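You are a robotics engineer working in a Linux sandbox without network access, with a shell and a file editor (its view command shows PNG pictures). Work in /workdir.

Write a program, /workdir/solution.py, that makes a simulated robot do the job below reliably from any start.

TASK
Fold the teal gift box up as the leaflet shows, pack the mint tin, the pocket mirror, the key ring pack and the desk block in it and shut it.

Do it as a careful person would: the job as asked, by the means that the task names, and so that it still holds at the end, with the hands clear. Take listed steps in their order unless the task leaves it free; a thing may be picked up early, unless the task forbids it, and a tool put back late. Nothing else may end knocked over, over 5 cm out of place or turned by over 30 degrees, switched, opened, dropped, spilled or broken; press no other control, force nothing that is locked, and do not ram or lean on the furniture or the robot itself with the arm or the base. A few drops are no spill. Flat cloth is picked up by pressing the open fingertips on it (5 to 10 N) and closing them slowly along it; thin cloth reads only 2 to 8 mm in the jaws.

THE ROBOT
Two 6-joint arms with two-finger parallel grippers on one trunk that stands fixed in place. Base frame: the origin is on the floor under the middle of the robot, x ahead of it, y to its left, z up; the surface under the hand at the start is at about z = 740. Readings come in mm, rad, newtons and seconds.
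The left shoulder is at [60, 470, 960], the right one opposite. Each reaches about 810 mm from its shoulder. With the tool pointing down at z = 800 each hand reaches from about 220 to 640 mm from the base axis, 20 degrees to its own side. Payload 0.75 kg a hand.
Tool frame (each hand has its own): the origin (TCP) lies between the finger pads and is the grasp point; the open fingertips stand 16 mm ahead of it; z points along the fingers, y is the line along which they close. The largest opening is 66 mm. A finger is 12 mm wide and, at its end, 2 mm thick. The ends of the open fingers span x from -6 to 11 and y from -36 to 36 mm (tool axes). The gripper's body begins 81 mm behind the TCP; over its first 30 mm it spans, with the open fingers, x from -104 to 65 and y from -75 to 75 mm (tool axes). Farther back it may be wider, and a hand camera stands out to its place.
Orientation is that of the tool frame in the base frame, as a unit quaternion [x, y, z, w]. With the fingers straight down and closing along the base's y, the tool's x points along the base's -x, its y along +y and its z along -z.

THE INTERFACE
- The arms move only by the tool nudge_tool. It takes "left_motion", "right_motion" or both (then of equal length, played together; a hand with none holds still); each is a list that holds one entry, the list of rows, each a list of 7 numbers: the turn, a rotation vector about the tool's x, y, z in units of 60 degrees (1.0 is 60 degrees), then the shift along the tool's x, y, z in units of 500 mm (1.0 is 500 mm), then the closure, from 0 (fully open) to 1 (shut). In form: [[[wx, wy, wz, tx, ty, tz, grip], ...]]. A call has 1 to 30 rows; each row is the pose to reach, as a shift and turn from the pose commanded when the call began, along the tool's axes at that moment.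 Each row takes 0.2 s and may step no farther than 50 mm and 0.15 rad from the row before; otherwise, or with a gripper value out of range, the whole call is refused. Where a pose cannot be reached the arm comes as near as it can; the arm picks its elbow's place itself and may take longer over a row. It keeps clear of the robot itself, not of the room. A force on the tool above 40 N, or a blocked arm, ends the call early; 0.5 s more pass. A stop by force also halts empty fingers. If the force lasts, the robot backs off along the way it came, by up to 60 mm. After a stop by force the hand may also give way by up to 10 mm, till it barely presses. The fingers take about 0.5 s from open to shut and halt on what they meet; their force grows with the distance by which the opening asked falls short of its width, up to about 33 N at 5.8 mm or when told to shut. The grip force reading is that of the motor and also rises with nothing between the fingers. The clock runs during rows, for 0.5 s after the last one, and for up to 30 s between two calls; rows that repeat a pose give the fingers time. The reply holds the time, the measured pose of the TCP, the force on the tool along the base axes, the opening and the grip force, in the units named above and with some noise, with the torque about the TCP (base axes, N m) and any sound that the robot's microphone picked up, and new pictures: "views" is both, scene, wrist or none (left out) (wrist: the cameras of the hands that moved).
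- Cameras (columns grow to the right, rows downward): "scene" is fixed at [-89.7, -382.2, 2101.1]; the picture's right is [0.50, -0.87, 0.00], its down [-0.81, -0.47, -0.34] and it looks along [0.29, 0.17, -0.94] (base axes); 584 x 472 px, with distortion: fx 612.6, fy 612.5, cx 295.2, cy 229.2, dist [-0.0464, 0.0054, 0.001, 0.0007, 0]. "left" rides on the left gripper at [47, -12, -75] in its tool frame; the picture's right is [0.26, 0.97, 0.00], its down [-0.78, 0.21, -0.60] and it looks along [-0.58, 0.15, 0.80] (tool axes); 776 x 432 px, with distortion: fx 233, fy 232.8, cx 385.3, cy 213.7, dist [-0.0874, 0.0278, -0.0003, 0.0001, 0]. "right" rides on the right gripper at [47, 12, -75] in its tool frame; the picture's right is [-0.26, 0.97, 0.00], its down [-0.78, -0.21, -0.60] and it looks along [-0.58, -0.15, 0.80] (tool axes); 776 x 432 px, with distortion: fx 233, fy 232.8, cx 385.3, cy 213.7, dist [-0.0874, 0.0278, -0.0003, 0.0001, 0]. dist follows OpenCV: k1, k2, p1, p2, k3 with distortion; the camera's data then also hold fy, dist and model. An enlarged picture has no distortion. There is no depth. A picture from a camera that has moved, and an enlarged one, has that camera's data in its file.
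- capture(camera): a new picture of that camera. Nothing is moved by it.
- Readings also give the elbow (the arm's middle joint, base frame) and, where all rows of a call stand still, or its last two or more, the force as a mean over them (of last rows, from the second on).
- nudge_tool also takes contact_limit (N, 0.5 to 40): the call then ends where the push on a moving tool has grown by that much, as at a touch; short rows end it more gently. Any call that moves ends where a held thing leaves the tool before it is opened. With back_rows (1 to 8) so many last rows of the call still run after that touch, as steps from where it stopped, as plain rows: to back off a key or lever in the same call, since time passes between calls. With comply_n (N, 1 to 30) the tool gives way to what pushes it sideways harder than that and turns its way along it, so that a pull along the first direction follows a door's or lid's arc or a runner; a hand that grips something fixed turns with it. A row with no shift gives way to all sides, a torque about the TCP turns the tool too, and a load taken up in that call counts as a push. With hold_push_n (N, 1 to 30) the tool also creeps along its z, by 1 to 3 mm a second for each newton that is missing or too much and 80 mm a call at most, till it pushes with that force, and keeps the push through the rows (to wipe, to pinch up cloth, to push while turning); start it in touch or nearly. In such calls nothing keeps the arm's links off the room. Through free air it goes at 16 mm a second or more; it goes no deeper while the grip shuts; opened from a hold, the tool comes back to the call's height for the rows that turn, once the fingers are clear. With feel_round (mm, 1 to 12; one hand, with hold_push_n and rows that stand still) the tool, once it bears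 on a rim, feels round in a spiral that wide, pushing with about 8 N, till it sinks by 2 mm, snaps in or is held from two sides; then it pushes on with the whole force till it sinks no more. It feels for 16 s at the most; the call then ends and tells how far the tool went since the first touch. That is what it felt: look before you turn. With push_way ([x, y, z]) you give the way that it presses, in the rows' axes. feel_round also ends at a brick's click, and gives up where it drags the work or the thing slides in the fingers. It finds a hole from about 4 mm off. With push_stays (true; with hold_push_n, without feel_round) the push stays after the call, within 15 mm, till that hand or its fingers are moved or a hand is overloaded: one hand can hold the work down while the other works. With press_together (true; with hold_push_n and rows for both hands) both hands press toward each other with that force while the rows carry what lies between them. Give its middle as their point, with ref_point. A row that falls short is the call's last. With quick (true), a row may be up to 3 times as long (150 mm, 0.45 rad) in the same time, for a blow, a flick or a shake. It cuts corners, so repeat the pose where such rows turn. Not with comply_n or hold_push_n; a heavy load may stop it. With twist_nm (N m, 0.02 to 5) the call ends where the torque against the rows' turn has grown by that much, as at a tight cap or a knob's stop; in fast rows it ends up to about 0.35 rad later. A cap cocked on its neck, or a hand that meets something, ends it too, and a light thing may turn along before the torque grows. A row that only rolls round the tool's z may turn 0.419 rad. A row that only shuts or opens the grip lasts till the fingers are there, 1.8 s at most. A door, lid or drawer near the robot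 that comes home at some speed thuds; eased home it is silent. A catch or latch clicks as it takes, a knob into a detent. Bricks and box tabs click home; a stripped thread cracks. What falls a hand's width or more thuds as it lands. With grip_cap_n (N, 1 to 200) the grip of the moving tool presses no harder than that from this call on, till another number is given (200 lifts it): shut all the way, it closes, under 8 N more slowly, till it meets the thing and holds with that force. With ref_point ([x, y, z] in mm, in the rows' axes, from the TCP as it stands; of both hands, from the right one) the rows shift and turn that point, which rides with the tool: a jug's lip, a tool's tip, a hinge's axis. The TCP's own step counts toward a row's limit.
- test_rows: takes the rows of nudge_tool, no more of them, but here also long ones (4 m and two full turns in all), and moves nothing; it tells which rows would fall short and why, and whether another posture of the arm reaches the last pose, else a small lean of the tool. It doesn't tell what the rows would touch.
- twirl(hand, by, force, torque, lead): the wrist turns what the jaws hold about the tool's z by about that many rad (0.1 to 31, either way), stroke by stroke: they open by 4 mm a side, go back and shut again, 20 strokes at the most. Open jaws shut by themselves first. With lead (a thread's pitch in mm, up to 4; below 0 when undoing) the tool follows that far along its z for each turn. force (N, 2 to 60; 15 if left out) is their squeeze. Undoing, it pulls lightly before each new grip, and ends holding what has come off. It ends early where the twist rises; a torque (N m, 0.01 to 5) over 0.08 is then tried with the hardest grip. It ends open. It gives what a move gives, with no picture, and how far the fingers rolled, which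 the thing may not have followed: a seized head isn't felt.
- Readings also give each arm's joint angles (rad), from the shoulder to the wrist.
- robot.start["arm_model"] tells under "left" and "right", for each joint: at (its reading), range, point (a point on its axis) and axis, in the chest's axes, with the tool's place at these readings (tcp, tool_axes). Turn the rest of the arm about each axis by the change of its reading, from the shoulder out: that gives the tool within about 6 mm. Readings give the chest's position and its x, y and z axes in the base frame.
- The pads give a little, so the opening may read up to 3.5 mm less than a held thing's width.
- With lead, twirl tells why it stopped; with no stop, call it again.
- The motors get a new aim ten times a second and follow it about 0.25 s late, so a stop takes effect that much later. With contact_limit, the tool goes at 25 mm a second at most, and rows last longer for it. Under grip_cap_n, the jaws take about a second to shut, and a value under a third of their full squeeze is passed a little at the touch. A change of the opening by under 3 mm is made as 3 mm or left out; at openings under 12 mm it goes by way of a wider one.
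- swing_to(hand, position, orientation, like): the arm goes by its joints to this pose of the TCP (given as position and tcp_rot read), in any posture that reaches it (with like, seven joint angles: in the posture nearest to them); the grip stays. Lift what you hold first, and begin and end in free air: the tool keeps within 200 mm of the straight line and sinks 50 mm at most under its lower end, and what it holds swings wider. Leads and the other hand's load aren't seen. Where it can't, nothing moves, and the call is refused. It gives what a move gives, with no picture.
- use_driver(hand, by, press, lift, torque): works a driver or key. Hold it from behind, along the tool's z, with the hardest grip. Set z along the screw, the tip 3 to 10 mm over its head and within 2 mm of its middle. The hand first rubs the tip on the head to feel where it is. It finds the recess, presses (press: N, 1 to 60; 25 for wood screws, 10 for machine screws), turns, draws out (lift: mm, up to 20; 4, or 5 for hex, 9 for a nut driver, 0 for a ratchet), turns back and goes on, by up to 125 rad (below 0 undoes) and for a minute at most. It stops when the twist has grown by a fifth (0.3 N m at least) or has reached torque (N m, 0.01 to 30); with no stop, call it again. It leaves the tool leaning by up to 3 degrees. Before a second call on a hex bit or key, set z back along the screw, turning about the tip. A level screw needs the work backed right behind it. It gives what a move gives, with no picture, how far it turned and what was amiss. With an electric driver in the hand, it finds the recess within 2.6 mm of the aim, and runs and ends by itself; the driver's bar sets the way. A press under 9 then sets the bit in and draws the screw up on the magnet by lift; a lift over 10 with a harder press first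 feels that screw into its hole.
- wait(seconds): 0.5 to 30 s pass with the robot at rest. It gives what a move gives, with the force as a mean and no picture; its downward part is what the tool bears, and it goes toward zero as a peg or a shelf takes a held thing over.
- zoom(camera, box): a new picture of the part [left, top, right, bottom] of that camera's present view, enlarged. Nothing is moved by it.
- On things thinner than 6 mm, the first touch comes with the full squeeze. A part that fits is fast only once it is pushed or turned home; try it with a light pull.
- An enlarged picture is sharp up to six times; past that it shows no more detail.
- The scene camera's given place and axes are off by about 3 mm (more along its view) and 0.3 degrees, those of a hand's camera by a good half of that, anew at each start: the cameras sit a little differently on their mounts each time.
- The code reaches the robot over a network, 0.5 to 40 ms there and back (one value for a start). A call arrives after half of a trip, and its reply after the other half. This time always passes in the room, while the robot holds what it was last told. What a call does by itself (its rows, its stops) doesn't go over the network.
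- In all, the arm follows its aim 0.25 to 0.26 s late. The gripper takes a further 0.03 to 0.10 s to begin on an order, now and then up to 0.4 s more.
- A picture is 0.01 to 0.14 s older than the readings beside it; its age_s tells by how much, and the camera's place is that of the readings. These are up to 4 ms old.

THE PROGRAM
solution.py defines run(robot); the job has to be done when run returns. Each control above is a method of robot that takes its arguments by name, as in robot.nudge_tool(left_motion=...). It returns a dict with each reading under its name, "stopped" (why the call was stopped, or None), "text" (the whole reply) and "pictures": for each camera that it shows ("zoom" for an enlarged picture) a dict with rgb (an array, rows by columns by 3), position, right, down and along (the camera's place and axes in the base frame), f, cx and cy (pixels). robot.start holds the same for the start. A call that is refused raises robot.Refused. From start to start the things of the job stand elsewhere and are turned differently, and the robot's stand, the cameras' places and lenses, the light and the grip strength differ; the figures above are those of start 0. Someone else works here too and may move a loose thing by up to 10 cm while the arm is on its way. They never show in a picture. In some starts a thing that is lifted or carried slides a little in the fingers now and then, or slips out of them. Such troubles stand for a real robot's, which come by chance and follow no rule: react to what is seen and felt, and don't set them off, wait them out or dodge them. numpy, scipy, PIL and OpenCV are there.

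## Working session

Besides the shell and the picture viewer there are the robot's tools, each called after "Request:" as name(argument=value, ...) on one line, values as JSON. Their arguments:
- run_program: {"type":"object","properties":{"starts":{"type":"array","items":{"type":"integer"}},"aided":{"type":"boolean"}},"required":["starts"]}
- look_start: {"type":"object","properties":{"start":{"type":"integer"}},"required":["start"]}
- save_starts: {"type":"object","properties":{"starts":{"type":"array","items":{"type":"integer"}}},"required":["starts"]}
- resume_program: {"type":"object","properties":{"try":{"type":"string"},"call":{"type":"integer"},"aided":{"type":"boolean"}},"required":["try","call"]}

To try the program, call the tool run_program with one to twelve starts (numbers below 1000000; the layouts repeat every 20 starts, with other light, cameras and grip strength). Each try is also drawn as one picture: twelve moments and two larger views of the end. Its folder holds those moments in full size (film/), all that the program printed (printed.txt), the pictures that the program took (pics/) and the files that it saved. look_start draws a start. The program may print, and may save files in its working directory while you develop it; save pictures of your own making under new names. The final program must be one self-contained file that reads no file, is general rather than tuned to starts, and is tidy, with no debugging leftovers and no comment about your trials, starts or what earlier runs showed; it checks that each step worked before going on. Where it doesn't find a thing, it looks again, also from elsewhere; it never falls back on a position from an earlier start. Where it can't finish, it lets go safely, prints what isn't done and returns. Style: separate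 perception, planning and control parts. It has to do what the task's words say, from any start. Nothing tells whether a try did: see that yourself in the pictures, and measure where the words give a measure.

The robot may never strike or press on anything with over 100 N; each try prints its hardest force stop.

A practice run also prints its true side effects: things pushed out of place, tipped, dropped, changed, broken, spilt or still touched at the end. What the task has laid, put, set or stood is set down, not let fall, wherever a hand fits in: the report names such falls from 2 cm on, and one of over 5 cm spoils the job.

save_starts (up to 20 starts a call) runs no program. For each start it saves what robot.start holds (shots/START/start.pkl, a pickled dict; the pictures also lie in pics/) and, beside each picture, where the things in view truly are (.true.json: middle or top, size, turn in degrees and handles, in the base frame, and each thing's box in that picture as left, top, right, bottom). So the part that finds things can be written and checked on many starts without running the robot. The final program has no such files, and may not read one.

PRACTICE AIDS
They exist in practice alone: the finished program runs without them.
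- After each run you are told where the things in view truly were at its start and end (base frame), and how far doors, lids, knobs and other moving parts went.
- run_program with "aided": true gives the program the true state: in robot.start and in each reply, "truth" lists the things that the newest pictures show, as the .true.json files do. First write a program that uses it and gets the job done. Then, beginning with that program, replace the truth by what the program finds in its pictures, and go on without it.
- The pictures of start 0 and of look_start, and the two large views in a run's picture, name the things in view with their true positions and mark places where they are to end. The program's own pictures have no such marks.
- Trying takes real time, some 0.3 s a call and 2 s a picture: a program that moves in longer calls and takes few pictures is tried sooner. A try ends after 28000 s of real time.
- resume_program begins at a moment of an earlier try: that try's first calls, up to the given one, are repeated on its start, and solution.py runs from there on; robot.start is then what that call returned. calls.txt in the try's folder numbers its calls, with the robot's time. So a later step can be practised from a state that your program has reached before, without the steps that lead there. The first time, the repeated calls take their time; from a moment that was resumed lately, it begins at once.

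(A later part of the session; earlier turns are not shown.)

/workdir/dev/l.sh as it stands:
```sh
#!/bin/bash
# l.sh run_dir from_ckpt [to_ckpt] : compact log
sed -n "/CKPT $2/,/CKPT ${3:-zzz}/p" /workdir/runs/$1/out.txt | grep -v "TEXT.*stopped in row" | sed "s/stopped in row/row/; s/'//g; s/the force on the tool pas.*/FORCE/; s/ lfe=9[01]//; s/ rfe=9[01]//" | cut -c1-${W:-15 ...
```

```bash
cd /workdir; cat src/20_box.py; sed -n '1,/^class FrontWall/p' src/40_planning.py
```

```text
# ============================================================================
# The box model
#
# Box frame: the origin is on the table under the middle of the base, +y runs
# toward the lid and +x toward the right side. Outlines are those of the flat
# blank, counter-clockwise from the crease; a fold angle is 0 when flat.
# ============================================================================

CARD = 3.0
Panel = namedtuple('Panel', 'parent crease outward width outline')


def make_panel(parent, outline):
    """A panel whose crease runs from the outline's last point to its first."""
    outline = np.array([[x, y, 0.0] for x, y in outline])
    crease = (outline[0] + outline[-1]) / 2 + UP * CARD / 2
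    outward = unit(np.cross(UP, outline[0] - outline[-1]))
    width = ((outline - crease) @ outward).max()
    return Panel(parent, crease, outward, width, outline)


def make_panels():
    def mirrored(outline):
        return [(-x, y) for x, y in outline[::-1]]

    def symmetric(half):
        return half + mirrored(half)

    panels = {'base': make_panel(None, symmetric([(96.5, -101.5), (96.5, 101.5)]))}
    for name, parent, half in (
            ('front wall', 'base', [(-97.8, -101.5), (-97.8, -151.6)]),
            ('wall top', 'front wall', [(-93.8, -151.6), (-93.8, -158)]),
            ('inner wall', 'wall top', [(-93.8, -158), (-90.7, -205.6)]),
            ('back wall', 'base', [(97.8, 101.5), (97.8, 153.2)]),
            ('lid', 'back wall', [(91.6, 153.2), (91.6, 346)]),
            ('lid flap', 'lid', [(87, 346), (75.6, 388)])):
        panels[name] = make_panel(parent, symmetric(half))
    for name, parent, outline in (
            ('side', 'base', [(96.5, -98), (146.2, -98), (146.2, 98), (96.5, 98)]),
            ('front ear', 'side', [(99.2, -98), (99.2, -157.2), (134, -157.2),
                                   (144, -136.8), (144, -98)]),
            ('back ear', 'side', [(144, 98), (144, 136.8), (134, 156.4),
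                                  (99.2, 156.4), (99.2, 98)]),
            ('lid wing', 'lid', [(91.6, 159), (105, 165), (118, 178), (134, 204.8),
                                 (134, 322.8), (91.6, 339)])):
        for hand, points in (('right ', outline), ('left ', mirrored(outline))):
            panels[hand + name] = make_panel(
                hand + parent if parent == 'side' else parent, points)
    return panels


PANELS = make_panels()
TAB = [(36, -205.5), (37.5, -208.5), (69, -208.5), (70.4, -205.5)]
SLOT = [(34.8, -96.8), (71.6, -96.8), (71.6, -92), (34.8, -92)]


class Box:
    """Where the box stands and how far each crease is folded."""

    def __init__(self, frame, angles=None):
        self.frame = frame
        self.angles = dict(angles or {name: 0.0 for name in PANELS if name != 'base'})

    @property
    def lid_angle(self):
        """The lid's angle to the table, which is 180 when it is shut."""
        return self.angles['back wall'] + self.angles['lid']

    def point(self, x, y, z=CARD):
        return apply(self.frame, [x, y, z])

    def direction(self, vector):
        return self.frame[:3, :3] @ vector

    def panel_frames(self, **folds):
        """For each panel, the motion that takes it from the flat blank to the world."""
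        angles = {**self.angles, **folds}
        frames = {'base': self.frame}
        for name, panel in PANELS.items():
            if panel.parent:
                fold = turn(np.cross(panel.outward, UP), angles[name])
                frames[name] = frames[panel.parent] @ about(panel.crease, fold)
        return frames

    def crease(self, name):
        """Middle of a crease and the way that its panel points when unfolded."""
        panel = PANELS[name]
        parent = self.panel_frames()[panel.parent]
        return apply(parent, panel.crease), parent[:3, :3] @ panel.outward

    def hinges(self):
        """Name, middle and axis of each crease."""
        frames = self.panel_frames()
        return [(name, apply(frames[name], panel.crease),
                 frames[name][:3, :3] @ np.cross(panel.outward, UP))
                for name, panel in PANELS.items() if panel.parent]


def springback(angle):
    """The angle at which a crease stays after it was held at the given one."""
    return max(0.0, 0.635 * (angle - 10))


def overfold(angle):
    """The angle at which a crease has to be held so as to stay at the given one."""
    return angle / 0.635 + 10


# ============================================================================
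# Planning
#
# A plan is a list of steps. Each gives the tool's true pose, the opening to
# ask for, and the force and torque that the tool is to put on the work.
# ============================================================================

MAX_OPENING = 66.0
FINGERTIP = 16.0
TRAVEL_HEIGHT = 130.0
SHOULDERS = {'left': np.array([60.0, 470.0, 960.0]), 'right': np.array([60.0, -470.0, 960.0])}

Step = namedtuple('Step', 'tool opening wrench rows', defaults=(None, np.zeros(6), 1))


def tool_axes(closing, toward=X, lean=0.0):
    """Fingers down and closing along one direction, then the hand leant toward another."""
    closing = unit([closing[0], closing[1], 0])
    upright = np.stack([np.cross(UP, closing), closing, -UP], 1)
    return turn(np.cross(UP, toward), lean) @ upright


def fingertip(point, rotation, opening=None, push=(0, 0, 0), aside=0.0, rows=1):
    """The step that puts a fingertip, so far aside of the tool's axis, at a point."""
    lever = rotation @ [0, aside, FINGERTIP]
    wrench = np.r_[push, np.cross(lever, push) / 1000]
    return Step(pose(point - lever, rotation), opening, wrench, rows)


def reaching_axes(side, *points):
    """The natural orientation for pressing at these points, leant as the reach needs."""
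    spans = [(point - SHOULDERS[side]) * [1, 1, 0] for point in points]
    span = max(spans, key=norm)
    lean = math.degrees(math.asin(np.clip((norm(span) - 565) / 216, 0, 0.65)))
    return tool_axes(np.cross(UP, span), -span, lean)


def parking_pose(side):
    sign = 1 if side == 'left' else -1
    return pose([300, sign * 330, TABLE + 240], tool_axes(turn(UP, -sign * 30) @ Y))


class Slide:
    """Steps that press a spot of the box and slide it from one pose to another."""
    PRESS = 9.0

    def __init__(self, side, start, goal, spot):
        self.path = [apply(blend(start, goal, share), [*spot, CARD]) for share in (0, 0.3, 0.6, 1)]
        self.rotation = reaching_axes(side, *self.path)
        self.down = -self.PRESS * UP
        self.pull = self.down + 0.4 * self.PRESS * unit(self.path[-1] - self.path[0] + 1e-6)
        self.end = self.path[-1]

    def above(self):
        return fingertip(self.path[0] + 75 * UP, self.rotation, 0)

    def touch(self):
        return [fingertip(self.path[0] + 4 * UP, self.rotation),
                fingertip(self.path[0], self.rotation, push=self.down, rows=3)]

    def draw(self):
        return [fingertip(point, self.rotation, push=self.pull) for point in self.path + [self.end]]

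    def make_up(self, moved):
        """Aim past the end by as much as the hand has trailed."""
        self.end = self.end + (self.path[-1] - self.path[0] - moved) * [1, 1, 0]

    def finish(self):
        return [fingertip(self.end, self.rotation, push=self.pull, rows=3),
                fingertip(self.end + 8 * UP, self.rotation, rows=2),
                fingertip(self.end + 75 * UP, self.rotation)]


class FlapStroke:
    """Steps that fold a flap up from the table with one hand.

    The inner fingertip pins the card just inside the crease and the outer
    finger takes the flap's edge. The hand then rolls about the inner tip.
    """
    LEVEL, INSET, PRESS = -2.5, 5.0, 33.0

    def __init__(self, box, names, along, sign):
        crease, self.outward = box.crease(names[0])
        self.origin = crease + CARD / 2 * UP + along * np.cross(UP, self.outward)
        self.sign = sign
        self.angle = sum(box.angles[name] for name in names)
        last = PANELS[names[-1]]
        edge = apply(box.panel_frames()[names[-1]], last.crease + last.width * last.outward)
        self.reach = max((edge - crease) @ self.outward, 0.0)
        self.span = self.reach + self.INSET - 1
        self.deep = last.width
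        self.wide = min(self.span + 9, MAX_OPENING)
        self.press = self.PRESS

    def step(self, inset, roll, width, opening=None, height=0.0, press=0.0, rows=1):
        rotation = tool_axes(self.sign * self.outward, -self.outward, roll)
        point = self.origin - (inset + 1) * self.outward + height * UP
        push = -press * (UP + 0.06 * self.outward)
        return fingertip(point, rotation, opening, push, -self.sign * (width / 2 + 1), rows)

    def above(self, height, press=0.0, rows=1):
        return self.step(self.INSET, self.LEVEL, self.wide, self.wide, height, press, rows)

    def take_edge(self):
        return [self.step(self.INSET, self.LEVEL, self.wide, press=self.PRESS, rows=3),
                self.step(self.INSET, self.LEVEL, self.span, max(self.span - 14, 0), press=self.PRESS),
                self.step(self.INSET, self.LEVEL, self.span, press=self.PRESS, rows=4)]

    def lift(self, start, end, per_row):
        return [self.step(self.INSET, roll, self.span, press=self.press)
                for roll in np.linspace(start, end, math.ceil((end - start) / per_row) + 1)[1:]]

    def let_down(self, roll):
        """Roll back until the crease no longer pushes, then let go."""
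        held = self.angle + roll + 5
        slack = max(roll - held + springback(held), 3)
        return [self.step(self.INSET, slack, self.span, press=12, rows=5),
                self.step(self.INSET, slack, self.span, height=4, rows=2),
                self.step(self.INSET + 3, slack, self.wide, self.wide, height=6, rows=2),
                self.step(self.INSET + 3, 0, self.wide, height=75, rows=4)]

    def pinch(self, press):
        return [self.step(self.INSET, self.LEVEL, self.wide, press=press),
                self.step(2, 0, CARD, 0, press=press, rows=6),
                self.step(2, 0, CARD, 0, press=press, rows=3)]

    def roll_over(self, roll):
        """With the flap pinched, roll clear of the table, so that the card follows freely."""
        return [self.step(2, 0, CARD, height=1.5, rows=4)] + [
            self.step(2, part, CARD, height=1.5)
            for part in np.linspace(0, roll, math.ceil(roll / 3) + 1)[1:]]

    def roll_back(self, start, end):
        steps = [self.step(2, roll, CARD, height=1.5)
                 for roll in np.linspace(start, end, math.ceil((start - end) / 3.5) + 1)[1:]]
        return steps + [self.step(2, end, CARD, height=4, rows=2),
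                        self.step(14, end, 30, 30, height=6, rows=3),
                        self.step(14, 0, 30, height=70, rows=4)]


class FoldOver(FlapStroke):
    """Steps that fold a standing flap far over, so that it stays upright.

    The fingers come down astride the flap, the inner tip as far inside the
    crease as the opening allows, and the outer one closes over it.
    """

    def __init__(self, box, names, along, sign):
        super().__init__(box, names, along, sign)
        self.inset = min(self.deep, MAX_OPENING - 8 - self.reach)

    def above(self, height, press=0.0, rows=1):
        return self.step(self.inset, 2, MAX_OPENING, MAX_OPENING, height, press, rows)

    def leaning(self, angle, press, rows):
        roll = float(np.clip(angle - 84, 2, 44))
        radius = self.deep if angle - roll < 90 else (self.inset * sin(roll) + 1) / sin(angle - roll)
        width = min(self.inset * cos(roll) + radius * cos(angle - roll) + 0.5, MAX_OPENING)
        return self.step(self.inset, roll, width, width, press=press, rows=rows)

    def fold(self, angle):
        return ([self.above(0, 30, rows=2)]
                + [self.leaning(part, 30, 2 if part < 125 else 4)
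                   for part in np.linspace(self.angle, angle, 11)])

    def come_back(self, angle):
        steps = [self.leaning(part, np.interp(part, [95, angle], [12, 24]), 2)
                 for part in np.linspace(angle, 85, 8)]
        return ([step._replace(opening=min(step.opening + 8, MAX_OPENING)) for step in steps]
                + [self.above(0, 10, rows=2), self.above(5, rows=2), self.above(75)])


class Carry:
    """Steps that take a standing wall by its faces and slide the box to a pose."""

    def __init__(self, box, name, goal, sign):
        crease, outward = box.crease(name)
        rotation = tool_axes(sign * outward, outward, 90 - box.angles[name])
        self.grasp = fingertip(crease - 20 * rotation[:, 2], rotation).tool
        self.path = [blend(box.frame, goal, share) @ inv(box.frame) @ self.grasp
                     for share in (0.25, 0.5, 0.75, 1)]

    @staticmethod
    def over(tool):
        return shifted(tool, -55 * tool[:3, 2])

    def take(self):
        return [Step(self.grasp), Step(self.grasp, 0, rows=3), Step(self.grasp, rows=2)]

    def draw(self):
        return [Step(tool) for tool in self.path] + [Step(self.path[-1], rows=2)]

    def leave(self):
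        return [Step(self.path[-1], 34, rows=3), Step(self.over(self.path[-1]))]


class EarStroke:
    """Steps that swing an ear inward with one hand.

    The inner fingertip pins the box where the ear is to end, and the outer
    finger closes toward it along an arc about the ear's crease. The hand leans
    more and more away from the side wall on the way.
    """
    PRESS = 24.0

    def __init__(self, box, name, sign):
        self.hinge, self.along = box.crease(name)
        self.inward = -box.crease(PANELS[name].parent)[1]
        self.sign = sign
        angle = box.angles[name]
        self.start = angle - (27 if angle < 66 else 22)
        self.end, *self.leans = (104, 0, 0) if angle < 35 else (139, 0, 18) if angle < 66 else (150, 12, 30)
        self.radius = min(31.5 / sin((self.end + 4 - self.start) / 2), 42)
        self.pin = self.on_arc(self.end + 4, self.radius + 3)

    def on_arc(self, angle, radius):
        point = self.hinge + radius * (cos(angle) * self.along + sin(angle) * self.inward)
        return np.array([point[0], point[1], TABLE + CARD])

    def step(self, angle, height=0.0, press=0.0, rows=1):
        share = (angle - self.start) / (self.end - self.start)
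        outer = self.on_arc(angle, self.radius + 6 * share - 3)
        outward, width = unit(outer - self.pin), min(norm(outer - self.pin), MAX_OPENING)
        away = unit(((outer + self.pin) / 2 - self.hinge) * [1, 1, 0])
        lean = np.interp(share, [0, 0.8], self.leans)
        rotation = turn(np.cross(UP, away), lean) @ tool_axes(self.sign * outward, -outward, 3)
        return fingertip(self.pin + (height + 6 * sin(lean)) * UP, rotation, width, -press * UP,
                         -self.sign * (width / 2 + 1), rows)

    def sweep(self, start, end, press):
        count = math.ceil(abs(end - start) / 10)
        return [self.step(angle, 0, press) for angle in np.linspace(start, end, count + 1)[1:]]

    def swing_in(self):
        return ([self.step(self.start, 5), self.step(self.start, 0, self.PRESS, rows=3)]
                + self.sweep(self.start, self.end - 7, self.PRESS))

    def swing_back(self):
        free = max(springback(self.end) - 20, self.start)
        return (self.sweep(self.end - 7, free, self.PRESS)
                + [self.step(free, 5, rows=2), self.step(free, 70)])


class EarPush:
    """Steps that push an ear far in with the closed fingers, while the other hand holds the box."""
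    RADIUS, HEIGHT, END = 44.0, 24.0, 155.0

    def __init__(self, box, name, sign):
        self.hinge, self.along = box.crease(name)
        self.inward = -box.crease(PANELS[name].parent)[1]
        behind = unit((self.along + self.inward) * [1, 1, 0])
        self.rotation = tool_axes(sign * behind, behind, 21)
        self.start = box.angles[name] - 30

    def step(self, angle, height=0.0, force=0.0, rows=1):
        point = self.hinge + self.RADIUS * (cos(angle) * self.along + sin(angle) * self.inward)
        point[2] = TABLE + self.HEIGHT + height
        push = force * (cos(angle) * self.inward - sin(angle) * self.along)
        return fingertip(point, self.rotation, 0, push, rows=rows)

    def push(self):
        return [self.step(self.start, rows=3)] + [
            self.step(angle, force=np.interp(angle, [80, self.END], [0, 3]), rows=2)
            for angle in np.linspace(self.start, self.END, 7)[1:]]

    def leave(self):
        return [self.step(angle, rows=2) for angle in (130, 105, 80)] + [self.step(75, 70)]


class Press:
    """Steps that press down on a point with the closed fingers."""

    def __init__(self, origin, rotation, force):
        self.origin, self.rotation, self.force = origin, rotation, force

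    def above(self, height=85, press=0.0, rows=1):
        return fingertip(self.origin + height * UP, self.rotation, 0, -press * UP, rows=rows)

    def press(self, brace=np.zeros(3), rows=1):
        return fingertip(self.origin, self.rotation, push=brace - self.force * UP, rows=rows)

    def leave(self):
        return [self.above(4, rows=4), self.above()]


def hold_from_behind(box):
    back = box.direction(Y)
    return Press(box.point(30, 45, CARD + 2.5), tool_axes(np.cross(back, UP), back, 25), 24)


def hold_from_front(box):
    point = box.point(15, -35, CARD + 2)
    toward = (SHOULDERS['left'] - point) * [1, 1, 0]
    return Press(point, tool_axes(box.direction(-Y), toward, 23), 24)


def press_ridge(box, aside, force, rows=3, height=0.0):
    """The closed fingers press on top of the doubled front wall, a little against their lean."""
    toward = box.direction(unit([-0.55, 1, 0]))
    return fingertip(box.point(-83, aside - 98.5, 55 - force / 12 + height),
                     tool_axes(box.direction([1, 0.5, 0]), toward, 21), 0,
                     -force * (UP + 0.1 * toward), rows=rows)


class FrontWall:
```

```bash
cd /workdir; for r in runs/064_start{4,6,7,10,13,17,3} runs/067_start*; do echo "${r:5} | $(sed -n '/CKPT fold_ears/,/CKPT raise_front/p' $r/out.txt | grep -E '^t.* r ' | grep -v 'rs=' | sed 's/.*\] //; s/wt=//; s/iw=//' | tr '\n' ';' | cut -c1-95) | $(grep -E 'double_front/work_front' $r/trace.txt | head -1 | sed 's/.*l e//; s/ r e.*//') n=$(grep -c 'double_front/get_under_front l' $r/trace.txt)"; done
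```

```text
064_start4 | ;;1 22;15(-0!) 56(72!);15(-0!) 56(72!); | [-1.6 -5.4 5.6] F[1 4 -4] w55.7 s2 n=1
064_start6 | ;;2 20(23!);4(0!) 36(40!);22(17!) 45(50!);23(17!) 44(50!); | [-0.4 -1.7 2.2] F[0 6 -6] w58.2 s4 n=1
064_start7 | ;;-1 4;1 23 lbe=66(71!);13(10!) 55(58!) lbe=66(71!);14(10!) lbe=66(71!); | [-0.1 0.0 1.3] F[-2 10 -0] w57.9 s4 n=1
064_start10 | ;;21;38;1(12!) 40(56!);9(12!) 60(56!);; | [-1.6 -0.5 4.1] F[-1 8 -0] w57.3 s4 n=1
064_start13 | ;;-5(0!) 6(1!);20(22!);21(37!);2 32(37!) lbe=77(72!);6(14!) 61(53!);2(14!); | [-0.7 1.1 0.2] F[-2 12 0] w57.3 s7 n=3
064_start17 | lfe=85(81!);lfe=85(81!);2 21;7(-0!) 65(72!) lfe=85(80!);7(-0!) 65(72!) lfe=85(80!); | [-2.4 -3.1 3.3] F[-2 9 -6] w55.4 s5 n=1
064_start3 | ;;2(-0!) 17(20!);3(-0!) 34(36!);14 55;; | [-0.1 -1.7 3.7] F[1 8 -0] w58.2 s4 n=1
067_start0 | ;;2 9(12!);35;8(14!) 60(54!);9(14!) 60(54!); | [-0.2 -1.7 3.9] F[-1 8 -2] w57.6 s2 n=1
067_start1 | ;;2 21(24!);3 40;6(15!) 64(53!);5(15!) 64(53!) lbe=66(71!); | [1.0 -2.0 3.4] F[-0 10 -0] w58.0 s7 n=1
067_start11 | ;;21;1 41;7(14!) 60(53!);7(14!) 60(53!); | [-2.2 -8.5 20.4] F[-8 25 15] w62.6 s32 n=6
067_start12 | ;;24;3(0!) 38(41!);11(17!) 58(51!);11(17!) 58(51!); | [0.3 -3.7 2.9] F[0 6 2] w57.9 s4 n=1
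067_start14 | ;;4(-0!) 15(21!);5(0!) 35(40!);7 60;; | [1.4 -0.9 3.0] F[-2 12 -4] w55.8 s5 n=2
067_start16 | lfe=85(81!);;24;1 42;9(13!) 60(55!);60(55!); | [-0.8 -1.4 3.8] F[-1 7 -0] w57.5 s5 n=1
067_start18 | ;;1 22;3(0!) 40(44!);9(12!) 58(55!);; | [-0.5 -2.3 4.4] F[-2 6 -3] w57.8 s3 n=1
067_start2 |  | [-1.9 -2.7 4.0] F[1 5 -2] w57.2 s3 n=1
067_start3 | ;;2 23;3(0!) 40(43!);14 56(52!);56(52!); | [-0.7 -1.0 4.0] F[1 8 -3] w57.9 s4 n=1
067_start5 | ;;3(-0!) 21(24!);12(15!) 57(53!);58(53!); | [0.0 0.0 0.0] F[0 -0 0] w57.5 s1 n=2
067_start8 | ;;11(-0!) 16(25!);21(16!) 46(52!);20(16!) 45(52!); | [-6.2 -0.6 -6.1] F[-1 2 -1] w56.9 s0 n=2
067_start9 | ;;-1 26;3 41(44!);8(12!) 61(55!);8(12!) 61(55!); | [-3.4 -2.2 3.3] F[-1 7 -4] w56.8 s3 n=1
```

```bash
cd /workdir; for s in 14 5 8; do echo == $s; W=160 dev/l.sh 067_start$s raise_front lock_front | sed 's/ rs=.*//'; grep -E "double_front|work_front|press_tabs|slide_down" runs/067_start$s/trace.txt | grep -v raise_front | head -16 | cut -c1-130; done
```

```text
== 14
CKPT raise_front call 391 t 764 wall 2295 cpu 45
t767 c394 r [329 -204 180] e[1.2 -0.4 0.2] z-0.9 [75, 193] 
t779 c400 r [353 -139 180] e[1.1 -1.0 0.3] z-0.5 [66, 325] fw=46 wt=33(9!) iw=73(59!)
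t788 c407 l [354 -137 180] e[2.5 0.8 0.3] z1.2 [193, 283] fw=47 wt=12(9!) iw=56(59!)
t819 c419 r [355 -141 180] e[2.4 -3.1 0.3] z-0.5 [36, 195] 
  STOP c424 [lock_front, double_front, press_tabs] row 2 (right hand): FORCE
t837 c434 l [358 -141 181] e[2.2 -0.4 0.1] z-1.2 [193, 189] fw=53 wt=33(35!) iw=74(70!)
t844 c438 r [357 -141 181] e[1.2 -0.7 0.0] z-0.3 [67, 342] fw=53 wt=32(35!) iw=71
t852 c445 l [358 -140 181] e[2.2 0.3 0.2] z1.3 [159, 296] fw=53 wt=36 iw=70
t884 c459 r [359 -145 181] e[2.1 -2.7 0.4] z-0.6 [37, 203] 
  TEXT 464 [heard: click, click]
t912 c476 l [358 -142 181] e[2.3 -0.3 0.2] z-0.4 [154, 289] fw=90 wt=84(88!) iw=96(91!)
CKPT lock_front call 477 t 916 wall 2815 cpu 52
c408 double_front/get_under_front l e[-0.2 0.6 -0.9] F[-1 4 2] w65.9 s0
c410 double_front/work_front l e[1.4 -0.9 3.0] F[-2 12 -4] w55.8 s5 r e[-0.6 1.8 0.7] F[-3 -9 20] w0.0 s0
c411 double_front/trim l e[1.2 -0.9 3.0] F[-2 14 4] w55.4 s4
c412 double_front/work_front l e[2.0 -4.2 6.8] F[-2 13 4] w24.8 s23 r e[-0.3 1.9 0.6] F[-3 -8 19] w0.0 s0
c413 double_front/work_front l e[2.1 -1.4 5.5] F[0 4 4] w8.6 s19 r e[-0.2 1.9 0.6] F[-0 -0 20] w0.0 s0
c415 lock_front/double_front l e[2.1 -1.4 5.1] F[0 3 6] w8.3 s18
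c416 lock_front/double_front r e[1.5 -0.3 -0.1] F[-0 -0 -3] w0.0 s0
c417 press_tabs/travel r e[-1.4 -0.3 -0.4] F[-4 -5 -0] w0.0 s0
c420 double_front/press_tabs r e[0.9 -0.2 -0.8] F[1 0 2] w0.0 s0
c421 press_tabs/trim r e[0.4 -0.3 -0.8] F[4 3 -2] w0.0 s0
c422 double_front/press_tabs r e[-1.6 -2.7 -1.7] F[2 -1 18] w0.0 s0
c423 double_front/press_tabs r e[-1.5 -1.8 0.1] F[3 -4 32] w0.0 s0
c424 press_tabs/slide_down l e[0.0 0.0 0.0] F[-3 6 0] w8.3 s19
c446 double_front/get_under_front l e[-0.4 -0.0 0.7] F[-3 4 2] w65.9 s0
c448 double_front/work_front l e[-1.0 0.4 1.2] F[-1 8 -3] w58.3 s4 r e[-1.0 -1.6 0.4] F[-4 -8 17] w0.0 s0
c449 double_front/trim l e[-0.8 -1.7 2.7] F[-5 16 7] w58.7 s4
== 5
CKPT raise_front call 343 t 685 wall 2081 cpu 43
t688 c346 r [330 -205 180] e[-5.6 -1.3 -0.4] z-0.4 [89, 313] wt=10(15!)
t699 c352 r [355 -140 180] e[-4.7 -2.1 -0.3] z-0.6 [67, 376] fw=48 wt=14 iw=53
t707 c359 l [357 -139 180] e[-3.3 -1.1 0.1] z1.0 [173, 383] fw=48 wt=12(15!) iw=54
  STOP c362 [lock_front, double_front, work_front] row 30 (right hand): FORCE
t728 c371 l [356 -162 182] e[-5.0 -1.7 -0.1] z0.7 [267, 284] fw=51 wt=16 iw=51
t735 c375 r [356 -162 182] e[-5.1 -1.2 -0.2] z-0.8 [90, 284] 
t746 c381 r [355 -142 180] e[-4.7 -2.3 -0.4] z-0.7 [66, 362] fw=51 wt=13 iw=55
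t755 c388 l [356 -140 181] e[-3.4 -0.8 -0.1] z1.4 [175, 380] fw=51 wt=12(15!) iw=55
t785 c400 r [356 -143 180] e[-4.7 -2.7 -0.5] z-0.7 [49, 231] 
  TEXT 405 [heard: click, click]
t813 c417 l [356 -142 181] e[-5.1 -2.3 -0.2] z0.5 [140, 278] fw=90 wt=85(93!) iw=95(86!)
CKPT lock_front call 418 t 817 wall 2483 cpu 50
c360 double_front/get_under_front l e[0.8 0.4 -0.3] F[-2 3 2] w65.5 s0
c362 double_front/work_front l e[0.0 0.0 0.0] F[0 -0 0] w57.5 s1 r e[0.0 0.0 0.0] F[-0 0 0] w0.0 s0
c389 double_front/get_under_front l e[-0.3 1.1 1.0] F[-1 5 3] w64.4 s0
c391 double_front/work_front l e[-1.1 -1.7 3.0] F[-2 7 -4] w57.5 s3 r e[-0.0 -2.3 0.3] F[-2 -8 20] w0.0 s17
c392 double_front/trim l e[-1.0 -2.2 3.2] F[-3 13 6] w58.0 s4
c393 double_front/work_front l e[-0.3 -5.2 7.7] F[-5 14 6] w26.9 s28 r e[0.3 -2.5 0.1] F[-0 -7 18] w0.0 s17
c394 double_front/work_front l e[-0.6 -4.9 7.2] F[0 1 6] w16.8 s20 r e[0.4 -2.5 -0.0] F[-1 -1 21] w0.0 s17
c396 lock_front/double_front l e[-0.4 -1.5 5.9] F[-1 3 9] w8.1 s25
c397 lock_front/double_front r e[1.7 -2.2 1.2] F[-0 -1 -2] w0.0 s17
c398 press_tabs/travel r e[-0.5 -1.4 2.1] F[-6 -4 0] w0.0 s17
c401 double_front/press_tabs r e[0.1 0.7 1.4] F[0 1 2] w0.0 s17
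c402 press_tabs/trim r e[-0.8 0.1 1.3] F[-6 -4 1] w0.0 s18
c403 double_front/press_tabs r e[-1.8 -0.9 2.1] F[0 -1 19] w0.0 s18
c404 double_front/press_tabs r e[-1.8 -0.3 3.8] F[-1 -5 32] w0.0 s17
c405 press_tabs/slide_down l e[0.2 -2.0 3.5] F[0 -2 18] w9.2 s13
c406 press_tabs/slide_down l e[-0.8 -1.8 -2.6] F[3 -6 17] w9.0 s12
== 8
CKPT raise_front call 360 t 700 wall 2126 cpu 43
t703 c363 r [329 -208 180] e[-4.6 -0.1 -0.4] z0.3 [55, 354] fw=36(0!)
t713 c369 r [357 -143 180] e[-2.1 -1.4 -0.8] z0.0 [61, 342] fw=90(-0!) wt=84(12!) iw=95
t722 c377 l [356 -142 180] e[-4.1 -1.4 -0.4] z0.2 [128, 346] fw=34(0!) wt=16(12!) iw=60(52!)
t755 c390 r [358 -137 180] e[-2.1 -0.7 -0.6] z-0.3 [69, 329] fw=90(0!) wt=61(16!) iw=121(82!)(80!)
t804 c415 l [357 -137 181] e[-3.4 -1.4 -0.3] z-0.8 [191, 349] fw=7(0!) wt=15(12!) iw=63(70!)
t809 c419 r [358 -137 180] e[-2.1 -1.0 -0.6] z-0.2 [62, 337] fw=6(0!) wt=15 iw=63(70!)
t817 c426 l [357 -137 181] e[-3.4 -2.2 -0.3] z1.1 [244, 344] fw=-1 wt=18(12!) iw=65(70!)
t853 c439 r [359 -137 181] e[-2.9 -2.1 -0.2] z0.3 [45, 335] 
  TEXT 444 [heard: click, click]
t880 c456 l [359 -136 181] e[-2.4 -1.8 -0.6] z-0.5 [151, 324] fw=90 wt=85(90!) iw=95(89!)
CKPT lock_front call 457 t 884 wall 2778 cpu 49
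c378 double_front/get_under_front l e[0.7 -17.4 27.4] F[-2 -1 17] w63.6 s0
c381 double_front/work_front l e[-6.2 -0.6 -6.1] F[-1 2 -1] w56.9 s0 r e[0.5 3.6 0.6] F[-3 -7 22] w0.0 s17
c382 double_front/trim l e[-6.2 -0.4 -4.5] F[-1 -0 -1] w56.9 s0
c383 double_front/work_front l e[-1.7 -1.1 -4.7] F[-3 7 1] w19.2 s0 r e[0.7 3.8 0.6] F[-3 -7 22] w0.0 s17
c384 double_front/work_front l e[0.3 3.9 -5.4] F[-3 4 4] w2.4 s11 r e[0.7 3.6 0.4] F[-2 0 21] w0.0 s17
c386 lock_front/double_front l e[0.4 3.6 -5.5] F[-3 3 5] w2.4 s12
c387 lock_front/double_front r e[1.8 1.9 -1.5] F[-1 0 -3] w0.0 s17
c388 press_tabs/travel r e[1.0 -1.5 -2.2] F[-6 -6 1] w0.0 s17
c391 double_front/press_tabs r e[1.4 0.9 -0.2] F[-5 -5 2] w0.0 s17
c392 press_tabs/trim r e[0.3 0.7 -2.5] F[6 6 -2] w0.0 s17
c393 double_front/press_tabs r e[-7.5 -3.8 -22.0] F[-0 1 3] w0.0 s18
c394 double_front/press_tabs r e[-0.6 -1.3 -1.6] F[0 1 -3] w0.0 s17
c395 double_front/press_tabs r e[1.9 2.8 1.7] F[-2 -2 1] w0.0 s17
c396 press_tabs/trim r e[0.6 2.0 1.6] F[4 5 -1] w0.0 s18
c397 double_front/press_tabs r e[-9.3 2.3 -5.9] F[-2 -3 15] w0.0 s17
c398 double_front/press_tabs r e[-9.0 2.6 -4.4] F[5 0 31] w0.0 s17
```

```bash
cd /workdir; W=160 dev/l.sh 067_start8 fold_ears raise_front;  grep -E "raise_front|get_under" runs/067_start8/trace.txt | head -16 | cut -c1-130; sed -n '/def fold_ear(/,/def get_under_front/p' src/60_job.py
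```

```text
CKPT fold_ears call 300 t 579 wall 1765 cpu 38
t583 c303 r [370 -216 180] e[-4.2 -1.2 -0.7] z-0.5 [66, 359] 
t594 c309 r [336 -237 180] e[-6.7 -0.3 -0.9] z-0.6 [130, 479] 
t628 c324 r [336 -241 181] e[-7.1 1.5 -0.7] z-1.5 [87, 507] wt=11(-0!) iw=16(25!)
t655 c335 r [339 -249 181] e[-3.7 -2.1 -0.6] z1.8 [106, 540] wt=21(16!) iw=46(52!)
t660 c338 r [338 -248 181] e[-4.5 -0.3 -0.4] z-0.1 [79, 372] wt=20(16!) iw=45(52!)
t670 c344 r [331 -208 180] e[-3.2 -1.1 -0.5] z-0.3 [59, 376] fw=63(1!) wt=20(16!) iw=45(52!) rs=86 ls=86
t678 c351 l [331 -207 180] e[-3.4 -0.1 -0.4] z0.8 [77, 393] fw=36(1!) wt=15 iw=72(52!) rs=74(86!) ls=86
t696 c359 l [331 -209 180] e[-2.9 -1.1 -0.5] z0.5 [75, 380] fw=36(0!) wt=10 iw=55(52!) rs=86 ls=86
CKPT raise_front call 360 t 700 wall 2126 cpu 43
c342 get_under_front/travel r e[1.3 2.1 0.1] F[3 2 -1] w0.0 s22
c345 get_under_front/hold_down r e[2.2 3.5 -2.0] F[0 1 2] w0.0 s22
c348 get_under_front/hold_down r e[1.5 2.8 0.2] F[-2 -1 24] w0.0 s22
c349 get_under_front/travel l e[2.6 -2.7 3.3] F[-2 2 1] w65.8 s0
c352 raise_front/get_under_front l e[-0.4 -13.0 25.2] F[-2 1 14] w64.3 s0
c353 get_under_front/trim l e[-0.3 -12.7 24.7] F[0 -3 22] w63.1 s0
c354 raise_front/work_front l e[-0.2 0.4 -6.6] F[-2 6 4] w65.8 s0 r e[1.4 2.8 0.4] F[0 0 17] w0.0 s22
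c356 raise_front/work_front l e[-0.3 5.1 -15.6] F[3 -5 -2] w65.8 s0 r e[1.5 2.7 0.2] F[-2 -1 26] w0.0 s22
c357 _run_code/raise_front r e[1.3 -0.2 -0.1] F[-0 -0 -3] w0.0 s21
c367 get_under_front/travel r e[1.6 -0.3 0.9] F[2 3 -0] w0.0 s17
c370 get_under_front/hold_down r e[-0.4 -2.3 -2.7] F[-0 1 1] w0.0 s17
c373 get_under_front/hold_down r e[0.6 -0.8 0.3] F[-3 -3 27] w0.0 s17
c374 get_under_front/travel l e[0.3 3.8 -14.1] F[-2 4 0] w65.8 s0
c378 double_front/get_under_front l e[0.7 -17.4 27.4] F[-2 -1 17] w63.6 s0
c379 get_under_front/trim l e[0.3 -16.8 26.5] F[-2 -7 26] w62.4 s0
c417 get_under_front/travel r e[0.3 0.0 -0.5] F[1 2 -2] w0.0 s16
    def fold_ear(self, name, goal):
        def stroke_for(sign):
            return EarStroke(self.box, name, sign)

        strokes = 0
        for _ in attempts(9, f'the {name} does not fold in'):
            with self.guard('right'):
                self.bring_to(self.clear_of_tray(EARS))
                sign = self.choose('right', (1, -1), lambda sign: stroke_for(sign).swing_in())
                stroke = stroke_for(sign)
                self.rig.travel('right', stroke.step(stroke.start, 75).tool, MAX_OPENING, height=90)
                self.look('right', angles_of(name, -60, 110))
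                if self.box.angles[name] >= goal - 5 * max(strokes - 2, 0):
                    return
                stroke = stroke_for(sign)
                self.rig.move(right=[stroke.step(stroke.start, 65)] * 2)
                self.rig.move(right=stroke.swing_in(), grip_cap_n=15)
                self.rig.wait(4)
                self.rig.move(right=stroke.swing_back())
                self.box.angles[name] = springback(stroke.end)
                strokes += 1

    # ---- the front wall ----

    def look_at_front(self, side):
        """Once the front wall is up, the inner wall may have been rolled over, or even locked."""
        angles = self.box.angles
        if angles['front wall'] < 30:
            shapes = [(wall, angles['wall top'], angles['inner wall']) for wall in range(0, 64, 3)]
        else:
            shapes = [(wall, top, inner) for wall in range(36, 67, 3)
                      for top, inner in ((11, 56), (15, 72), (35, 74))] + [(90, 84, 95)]
        self.look(side, [dict(zip(('front wall', 'wall top', 'inner wall'), shape)) for shape in shapes],
                  angles_of('left side', 72, 96), angles_of('right side', 72, 96))

    def get_under_front(self, station, along):
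```

```bash
cd /workdir; cat src/30_perception.py
```

```text
# ============================================================================
# Perception: the box
#
# The card's faces are teal and its cut edges tan. The model is cast into the
# pictures, and moved and folded until its teal parts cover those that are seen.
# ============================================================================

Solid = namedtuple('Solid', 'panel outline normals offsets teal')
FOLDS = [name for name in PANELS if name != 'base']


def make_solid(panel, outline, hole=False):
    """A convex piece of card as bounding planes, each of them teal or not."""
    edges = np.roll(outline, -1, 0) - outline
    sides = np.cross(edges, UP) / norm(edges, axis=1, keepdims=True)
    offsets = (sides * outline).sum(1)
    creases = np.array([other.crease for name, other in PANELS.items()
                        if panel in (name, other.parent)])
    joined = np.abs(creases @ sides.T - offsets).min(0) < 0.1
    return Solid(panel, outline, np.vstack([UP, -UP, sides]),
                 np.r_[CARD + 0.05 * hole, 0.05 * hole, offsets],
                 np.r_[True, True, joined] & (not hole))


def make_solids():
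    solids = [make_solid(name, panel.outline) for name, panel in PANELS.items()]
    for sign in (1, -1):
        for panel, outline in (('inner wall', TAB), ('base', SLOT)):
            points = np.array([[sign * x, y, 0.0] for x, y in outline[::sign]])
            solids.append(make_solid(panel, points, hole=outline is SLOT))
    return solids


def make_rims():
    """Points along both faces of every solid's outline, with their tangents and solids."""
    rims = []
    for index, solid in enumerate(SOLIDS):
        for start, end in zip(solid.outline, np.roll(solid.outline, -1, 0)):
            count = int(norm(end - start) / 5)
            rims += [(start + (end - start) * (i + 0.5) / count + height * UP, unit(end - start), index)
                     for i in range(count) for height in (0, CARD)]
    return [np.array(column) for column in zip(*rims)]


def carried_by(names):
    """The indices of the solids that move when these creases fold."""
    def carried(panel):
        return panel is not None and (panel in names or carried(PANELS[panel].parent))

    return [index for index, solid in enumerate(SOLIDS) if carried(solid.panel)]


def all_but(indices):
    return [index for index in range(len(SOLIDS)) if index not in indices]


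SOLIDS = make_solids()
RIM_POINTS, RIM_TANGENTS, RIM_SOLIDS = make_rims()


def camera_pose(picture):
    axes = np.stack([picture['right'], picture['down'], picture['along']], 1)
    return pose(picture['position'], Rotation.from_matrix(axes).as_matrix())


class View:
    """A picture with the pose of its camera, and how far off that pose may be.

    Its evidence is 1 on teal, -1 on the table and other light things, and 0 on
    the dark robot, which may hide either. Seams are the thin, speckled lines
    that cut edges draw across the teal.
    """

    def __init__(self, picture, eye, slack=(0.01, 0.001)):
        self.picture, self.eye = picture, eye
        self.slack = np.repeat(slack, 3)
        self.colours = cv2.GaussianBlur(picture['rgb'].astype(np.float32), (0, 0), 0.7)
        red, green, blue = cv2.split(self.colours)
        teal = green - red > 0.18 * (green + red + 20)
        light = (red - blue > 0.2 * red + 8) | (red > 0.72 * np.percentile(red[::4, ::4], 92))
        teal, light, patch = teal.astype(np.uint8), light.astype(np.uint8), np.ones((9, 9))
        seams = (cv2.morphologyEx(teal, cv2.MORPH_CLOSE, patch) > teal) & cv2.dilate(light, patch)
        self.evidence = np.where(teal, 1, -1.0 * (light | seams)).astype(np.float32)
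        self.seams = cv2.blur(cv2.dilate(seams, np.ones((5, 5))).astype(np.float32), (5, 5))
        self.contrast = green - red

    def pixels(self, points):
        """Where points show; those that the lens cannot take in land far outside."""
        local = (points - self.eye[:3, 3]) @ self.eye[:3, :3]
        x, y = (local[..., axis] / np.maximum(local[..., 2], 1e-3) for axis in (0, 1))
        k1, k2, p1, p2, k3 = self.picture.get('dist', np.zeros(5))
        square = np.minimum(x * x + y * y, 4)
        gain = 1 + square * (k1 + square * (k2 + square * k3))
        x, y = np.clip([x, y], -9, 9)
        column = x * gain + 2 * p1 * x * y + p2 * (square + 2 * x * x)
        row = y * gain + 2 * p2 * x * y + p1 * (square + 2 * y * y)
        return np.stack([self.picture['cx'] + self.picture['f'] * column,
                         self.picture['cy'] + self.picture.get('fy', self.picture['f']) * row], -1)

    def shows(self, pixels, margin=3):
        size = np.array(self.evidence.shape[::-1])
        return ((pixels > margin) & (pixels < size - 1 - margin)).all(-1)


def sample(image, pixels):
    return cv2.remap(image, pixels.astype(np.float32), None, cv2.INTER_LINEAR)


def cast(frames, eye, rays, indices, behind=None):
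    """For each ray from the eye: the inverse of its length to the card, the solid and its colour."""
    if behind is None:
        behind = np.zeros(len(rays), np.float32), np.full(len(rays), -1), np.zeros(len(rays), bool)
    nearness, owner, teal = (array.copy() for array in behind)
    rays = np.ascontiguousarray(rays.T, np.float32)
    for index in indices:
        solid = SOLIDS[index]
        frame = frames[solid.panel]
        normals = solid.normals @ frame[:3, :3].T
        clearance = normals @ (eye[:3, 3] - frame[:3, 3]) - solid.offsets + 1e-6
        rates = (normals / -clearance[:, None]).astype(np.float32) @ rays
        facing = clearance > 0
        if not facing.any():
            continue
        entry = rates[facing].min(0)
        hit = np.flatnonzero((entry > nearness) & (entry > rates[~facing].max(0)))
        nearness[hit], owner[hit] = entry[hit], index
        teal[hit] = solid.teal[facing][rates[:, hit][facing].argmin(0)]
    return nearness, owner, teal


def table_grid(centre, count, pitch):
    steps = np.arange(-count, count + 1) * pitch
    x, y = np.meshgrid(centre[0] + steps, centre[1] + steps)
    return np.stack([x, y, np.full(x.shape, centre[2])], -1)


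def unknown_in(searches):
    return [name for options in searches for name in options[0]]


def sample_settings(box, searches):
    """The panels' frames as they were last known, and for some of the settings to be searched."""
    return [box.panel_frames(**option) for options in [[{}], *searches] for option in options[::-13]]


def locate(box, views, searches=(), reach=130, swing=18):
    """The box's pose to a few mm, by sliding its image over the pictures on the table's plane.

    Panels whose folds are still to be found may account for teal, but need not lie on it;
    nor need the base of the formed box, which the items may cover.
    """
    pitch, size = 5.0, 72
    margin, centre = int(reach / pitch), box.point(0, 90)
    loose = carried_by(unknown_in(searches))
    if box.angles['front wall'] > 80:
        loose += [index for index, solid in enumerate(SOLIDS) if solid.panel == 'base']
    settings = sample_settings(box, searches)
    turns = np.arange(-swing, swing + 1, 2.0)
    offsets = table_grid(np.zeros(3), margin, pitch)
    scores = -0.3 * np.abs(turns)[:, None, None] - 0.1 * norm(offsets, axis=-1)
    for view in views:
        seen = sample(view.evidence, view.pixels(table_grid(centre, size + margin, pitch)))
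        seen = np.dstack([np.minimum(seen, 0), np.maximum(seen, 0)])
        rays = table_grid(centre, size, pitch).reshape(-1, 3) - view.eye[:3, 3]
        sure = cast(box.panel_frames(), view.eye, rays, all_but(loose))[2]
        possible = np.any([sure] + [cast(frames, view.eye, rays, loose)[2] for frames in settings], 0)
        drawn = np.stack([sure, possible], -1).reshape(2 * size + 1, -1, 2).astype(np.float32)
        for score, angle in zip(scores, turns):
            spin = cv2.getRotationMatrix2D((size, size), -angle, 1)
            score += cv2.matchTemplate(seen, cv2.warpAffine(drawn, spin, drawn.shape[:2]), cv2.TM_CCORR)
    best = np.unravel_index(scores.argmax(), scores.shape)
    return shifted(about(centre, turn(UP, turns[best[0]])) @ box.frame, offsets[best[1:]])


def best_folds(box, views, options):
    """Of several settings of some creases, the one that agrees best with the pictures."""
    moving = carried_by(options[0])
    settings = [box.panel_frames(**option) for option in options]
    corners = np.vstack([apply(frames[SOLIDS[index].panel], SOLIDS[index].outline)
                         for frames in settings[::3] for index in moving])
    scores = -1e-3 * np.array([sum(abs(angle - box.angles[name]) for name, angle in option.items())
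                               for option in options])
    for view in views:
        local = apply(inv(view.eye), corners)
        spread = np.clip(local[:, :2] / np.maximum(local[:, 2:], 1), [-1.7, -1], [1.7, 1])
        x, y = np.meshgrid(*np.linspace(spread.min(0), spread.max(0), 130).T)
        rays = np.stack([x, y, np.ones(x.shape)], -1) @ view.eye[:3, :3].T
        pixels = view.pixels(view.eye[:3, 3] + rays)
        evidence, seams = sample(view.evidence, pixels), sample(view.seams, pixels)
        rays, evidence, seams = (values[evidence != 0] for values in (rays, evidence, seams))
        rest = cast(settings[0], view.eye, rays, all_but(moving))
        for number, frames in enumerate(settings):
            _, owner, teal = cast(frames, view.eye, rays, moving, rest)
            scores[number] += evidence @ teal + 4 * seams @ ((owner >= 0) & ~teal)
    return options[scores.argmax()]


def teal_borders(box, view):
    """Rim points where the model's teal ends in a view, with the one-pixel step that leaves the teal."""
    frames = box.panel_frames()
    placing = np.array([frames[solid.panel] for solid in SOLIDS])[RIM_SOLIDS]
    points = np.einsum('nij,nj->ni', placing[:, :3, :3], RIM_POINTS) + placing[:, :3, 3]
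    tangents = np.einsum('nij,nj->ni', placing[:, :3, :3], RIM_TANGENTS)
    shown = view.shows(view.pixels(points))
    points, tangents, solids = points[shown], tangents[shown], RIM_SOLIDS[shown]
    rays = points - view.eye[:3, 3]
    across = np.cross(rays, tangents)
    across /= norm(across, axis=1, keepdims=True)
    across /= norm(view.pixels(points + across) - view.pixels(points), axis=1, keepdims=True)
    before, after = (cast(frames, view.eye, rays + step * across, all_but(())) for step in (-1.2, 1.2))
    border = (before[2] != after[2]) & ((before[1] == solids) | (after[1] == solids))
    across[after[2]] *= -1
    return points[border], across[border], solids[border]


def match_borders(box, view, radius):
    """The model's borders that are seen within so many pixels, and by how many they are missed."""
    points, across, solids = teal_borders(box, view)
    if not len(points):
        return points, across, solids, np.zeros(0)
    steps = np.arange(-radius - 2, radius + 2.1, 0.5)
    start = view.pixels(points)
    pixels = start[:, None] + (view.pixels(points + across) - start)[:, None] * steps[:, None]
    evidence, contrast = sample(view.evidence, pixels), sample(view.contrast, pixels)
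    drop = contrast[:, 3:-5] - contrast[:, 5:-3]
    ends = (evidence[:, :-8] > 0.5) & (np.minimum(evidence[:, 6:-2], evidence[:, 8:]) < -0.4)
    scores = drop * ends * (1 - 0.5 * (steps[4:-4] / radius) ** 2)
    best = scores.argmax(1)
    seen = np.flatnonzero((scores.max(1) > 5) & (best > 0) & (best < drop.shape[1] - 1))
    low, peak, high = (drop[seen, best[seen] + step] for step in (-1, 0, 1))
    between = np.clip((high - low) / np.maximum(2 * (2 * peak - low - high), 1e-3), -1, 1)
    return points[seen], across[seen], solids[seen], steps[4:-4][best[seen]] + 0.5 * between


Fit = namedtuple('Fit', 'box eyes covariance matches')


def refine(box, views, slack, radii):
    """Fit the box's pose, its folds and the cameras' poses to the borders that are seen.

    Slack tells how far off x, y, yaw and each of FOLDS may be.
    """
    sigma = np.concatenate([slack] + [view.slack for view in views])
    state = np.zeros(len(sigma))
    eyes, fitted = [view.eye for view in views], box
    views = [copy.copy(view) for view in views]
    for radius in radii:
        levers, misses = [], []
        for number, view in enumerate(views):
            points, across, solids, miss = match_borders(fitted, view, radius)
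            gradient = across / (across ** 2).sum(1, keepdims=True)

            def turning(origin):
                return np.radians(np.cross(points - origin, gradient))

            lever = np.zeros((len(points), len(sigma)))
            lever[:, :2], lever[:, 2] = gradient[:, :2], turning(fitted.frame[:3, 3])[:, 2]
            for column, (name, origin, axis) in enumerate(fitted.hinges(), 3):
                lever[:, column] = turning(origin) @ axis * np.isin(solids, carried_by([name]))
            first = len(slack) + 6 * number
            lever[:, first:first + 6] = -np.hstack([gradient, turning(view.eye[:3, 3])])
            levers.append(lever)
            misses.append(miss)
        lever, miss = np.vstack(levers), np.concatenate(misses)
        change = np.zeros(len(sigma))
        for scale in (0.6, 0.4, 0.3, 0.25, 0.25):
            weight = 1 / (1 + ((miss - lever @ change) / (scale * radius + 0.4)) ** 2) ** 2
            weighted = lever.T * weight / (0.3 * radius + 0.6) ** 2
            information = weighted @ lever + np.diag(sigma ** -2.0)
            change = np.linalg.solve(information, weighted @ miss - state / sigma ** 2)
        state += change
        fitted = Box(shifted(box.frame @ pose(np.zeros(3), turn(UP, state[2])), [*state[:2], 0]),
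                     {name: box.angles[name] + state[3 + i] for i, name in enumerate(FOLDS)})
        for view, eye, offset in zip(views, eyes, state[len(slack):].reshape(-1, 6)):
            view.eye = pose(eye[:3, 3] + offset[:3], from_rotvec(np.radians(offset[3:])) @ eye[:3, :3])
    return Fit(fitted, [view.eye for view in views], inv(information),
               [int((np.abs(miss) < 1.2).sum()) for miss in misses])


def fold_slack(box, unknown, give):
    """Creases that were never folded lie flat; the others give a little."""
    return [10 if name in unknown else give if abs(box.angles[name]) > 1 else 0.05 for name in FOLDS]


def refolded(box, views, searches):
    for options in searches:
        box = Box(box.frame, {**box.angles, **best_folds(box, views, options)})
    return box


def fit_from(box, views, searches):
    for radii, give in (((12, 8, 5, 4), 0.05), ((5, 3, 2, 2), 3)):
        box = refolded(box, views, searches)
        fit = refine(box, views, [10, 10, 3] + fold_slack(box, unknown_in(searches), give), radii)
        box, views = fit.box, [moved(view, eye) for view, eye in zip(views, fit.eyes)]
    return fit


def track(box, views, searches):
    """Find the box again. Each search lists the settings that some creases may now have."""
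    guesses = [locate(box, views, searches)]
    if gap(guesses[0], box.frame)[0] > 9:
        for frame in (locate(box, views), locate(refolded(box, views, searches), views), box.frame):
            if all(gap(frame, guess)[0] > 9 for guess in guesses):
                guesses.append(frame)
    fits = [fit_from(Box(frame, box.angles), views, searches) for frame in guesses]
    return max(fits, key=lambda fit: sum(fit.matches))


def moved(view, eye):
    view = copy.copy(view)
    view.eye = eye
    return view


def angles_of(name, low, high):
    return [{name: float(angle)} for angle in range(low, high + 1, 2)]
```

```bash
cd /workdir; ls dev; sed -n 1,60p dev/e17.py; ls runs/067_start8/look_03*
```

```text
b.sh
dry.py
e1.py
e10.py
e11.py
e12.py
e13.py
e14.py
e15.py
e16.py
e17.py
e18.py
e19.py
e2.py
e3.py
e4.py
e5.py
e6.py
e7.py
e8.py
e9.py
ed.py
harness.py
ik.py
l.sh
lib0.py
lib1.py
lib2.py
mk.sh
mont.py
o.sh
p0.py
p1.py
s1.py
s2.py
s3.py
t1.py
t2.py
t3.py
t4.py
t5.py
t6.py
top.py
vis0.py
vis1.py
x1.py
x2.py
# evaluate track on all stored looks
exec(open('dev/p0.py').read())
from multiprocessing import Pool
cv2.setNumThreads(1)
def xyz(F): return np.r_[F[:2, 3], heading(F[:3, 0]) % 360]
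def one(f):
    d=load_look(f);P=sorted(glob.glob(os.path.dirname(f)+'/look_*.pkl'));i=P.index(f)
    if i:
        pt=pickle.load(open(P[i-1],'rb'))['truth'][1];unk=unknown_in(d['searches'])
        for n in FOLDS:
            if n not in unk: d['prior'].angles[n]=pt[n] if abs(pt[n]-d['truth'].angles[n])<8 else d['truth'].angles[n]
    t=time.process_time();fit=track(d['prior'],d['views'],d['searches']);t=time.process_time()-t
    b=locate(d['prior'],d['views'],d['searches'])
    bad={short(n):(round(fit.box.angles[n]),round(d['truth'].angles[n])) for n in d['seen'] if n in FOLDS and abs(fit.box.angles[n]-d['truth'].angles[n])>7 and (n in unknown_in(d['searches']) or abs(fit.box.angles[n]-d['prior'].angles[n])>3.5)}
    return f,xyz(fit.box.frame)-xyz(d['truth'].frame),xyz(b)-xyz(fit.box.frame),fit.matches,bad,t
F=sorted(f for p in sys.argv[1:] for f in glob.glob(p))
with Pool(os.cpu_count()) as P: R=P.map(one,F)
print(len(R),'mean t',np.mean([r[-1] for r in R]))
for run in sorted({os.path.dirname(r[0]) for r in R}):
    Q=[r for r in R if os.path.dirname(r[0])==run];m=np.median([r[1] for r in Q],0)
    print(run,len(Q),'median',m,'locate max',np.abs([r[2] for r in Q]).max(0),'min matches',min(r[3][0] for r in Q))
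    for r in Q:
        if np.abs(r[1]-m).max()>4.5 or r[4] or r[3][0]<32 or np.abs(r[2]).max()>9: print('   ',r[0][-8:-4],r[1]-m,r[3],r[4])
runs/067_start8/look_0300.pkl
runs/067_start8/look_0303.pkl
runs/067_start8/look_0309.pkl
runs/067_start8/look_0324.pkl
runs/067_start8/look_0335.pkl
runs/067_start8/look_0338.pkl
runs/067_start8/look_0344.pkl
runs/067_start8/look_0351.pkl
runs/067_start8/look_0359.pkl
runs/067_start8/look_0363.pkl
runs/067_start8/look_0369.pkl
runs/067_start8/look_0377.pkl
runs/067_start8/look_0390.pkl
```

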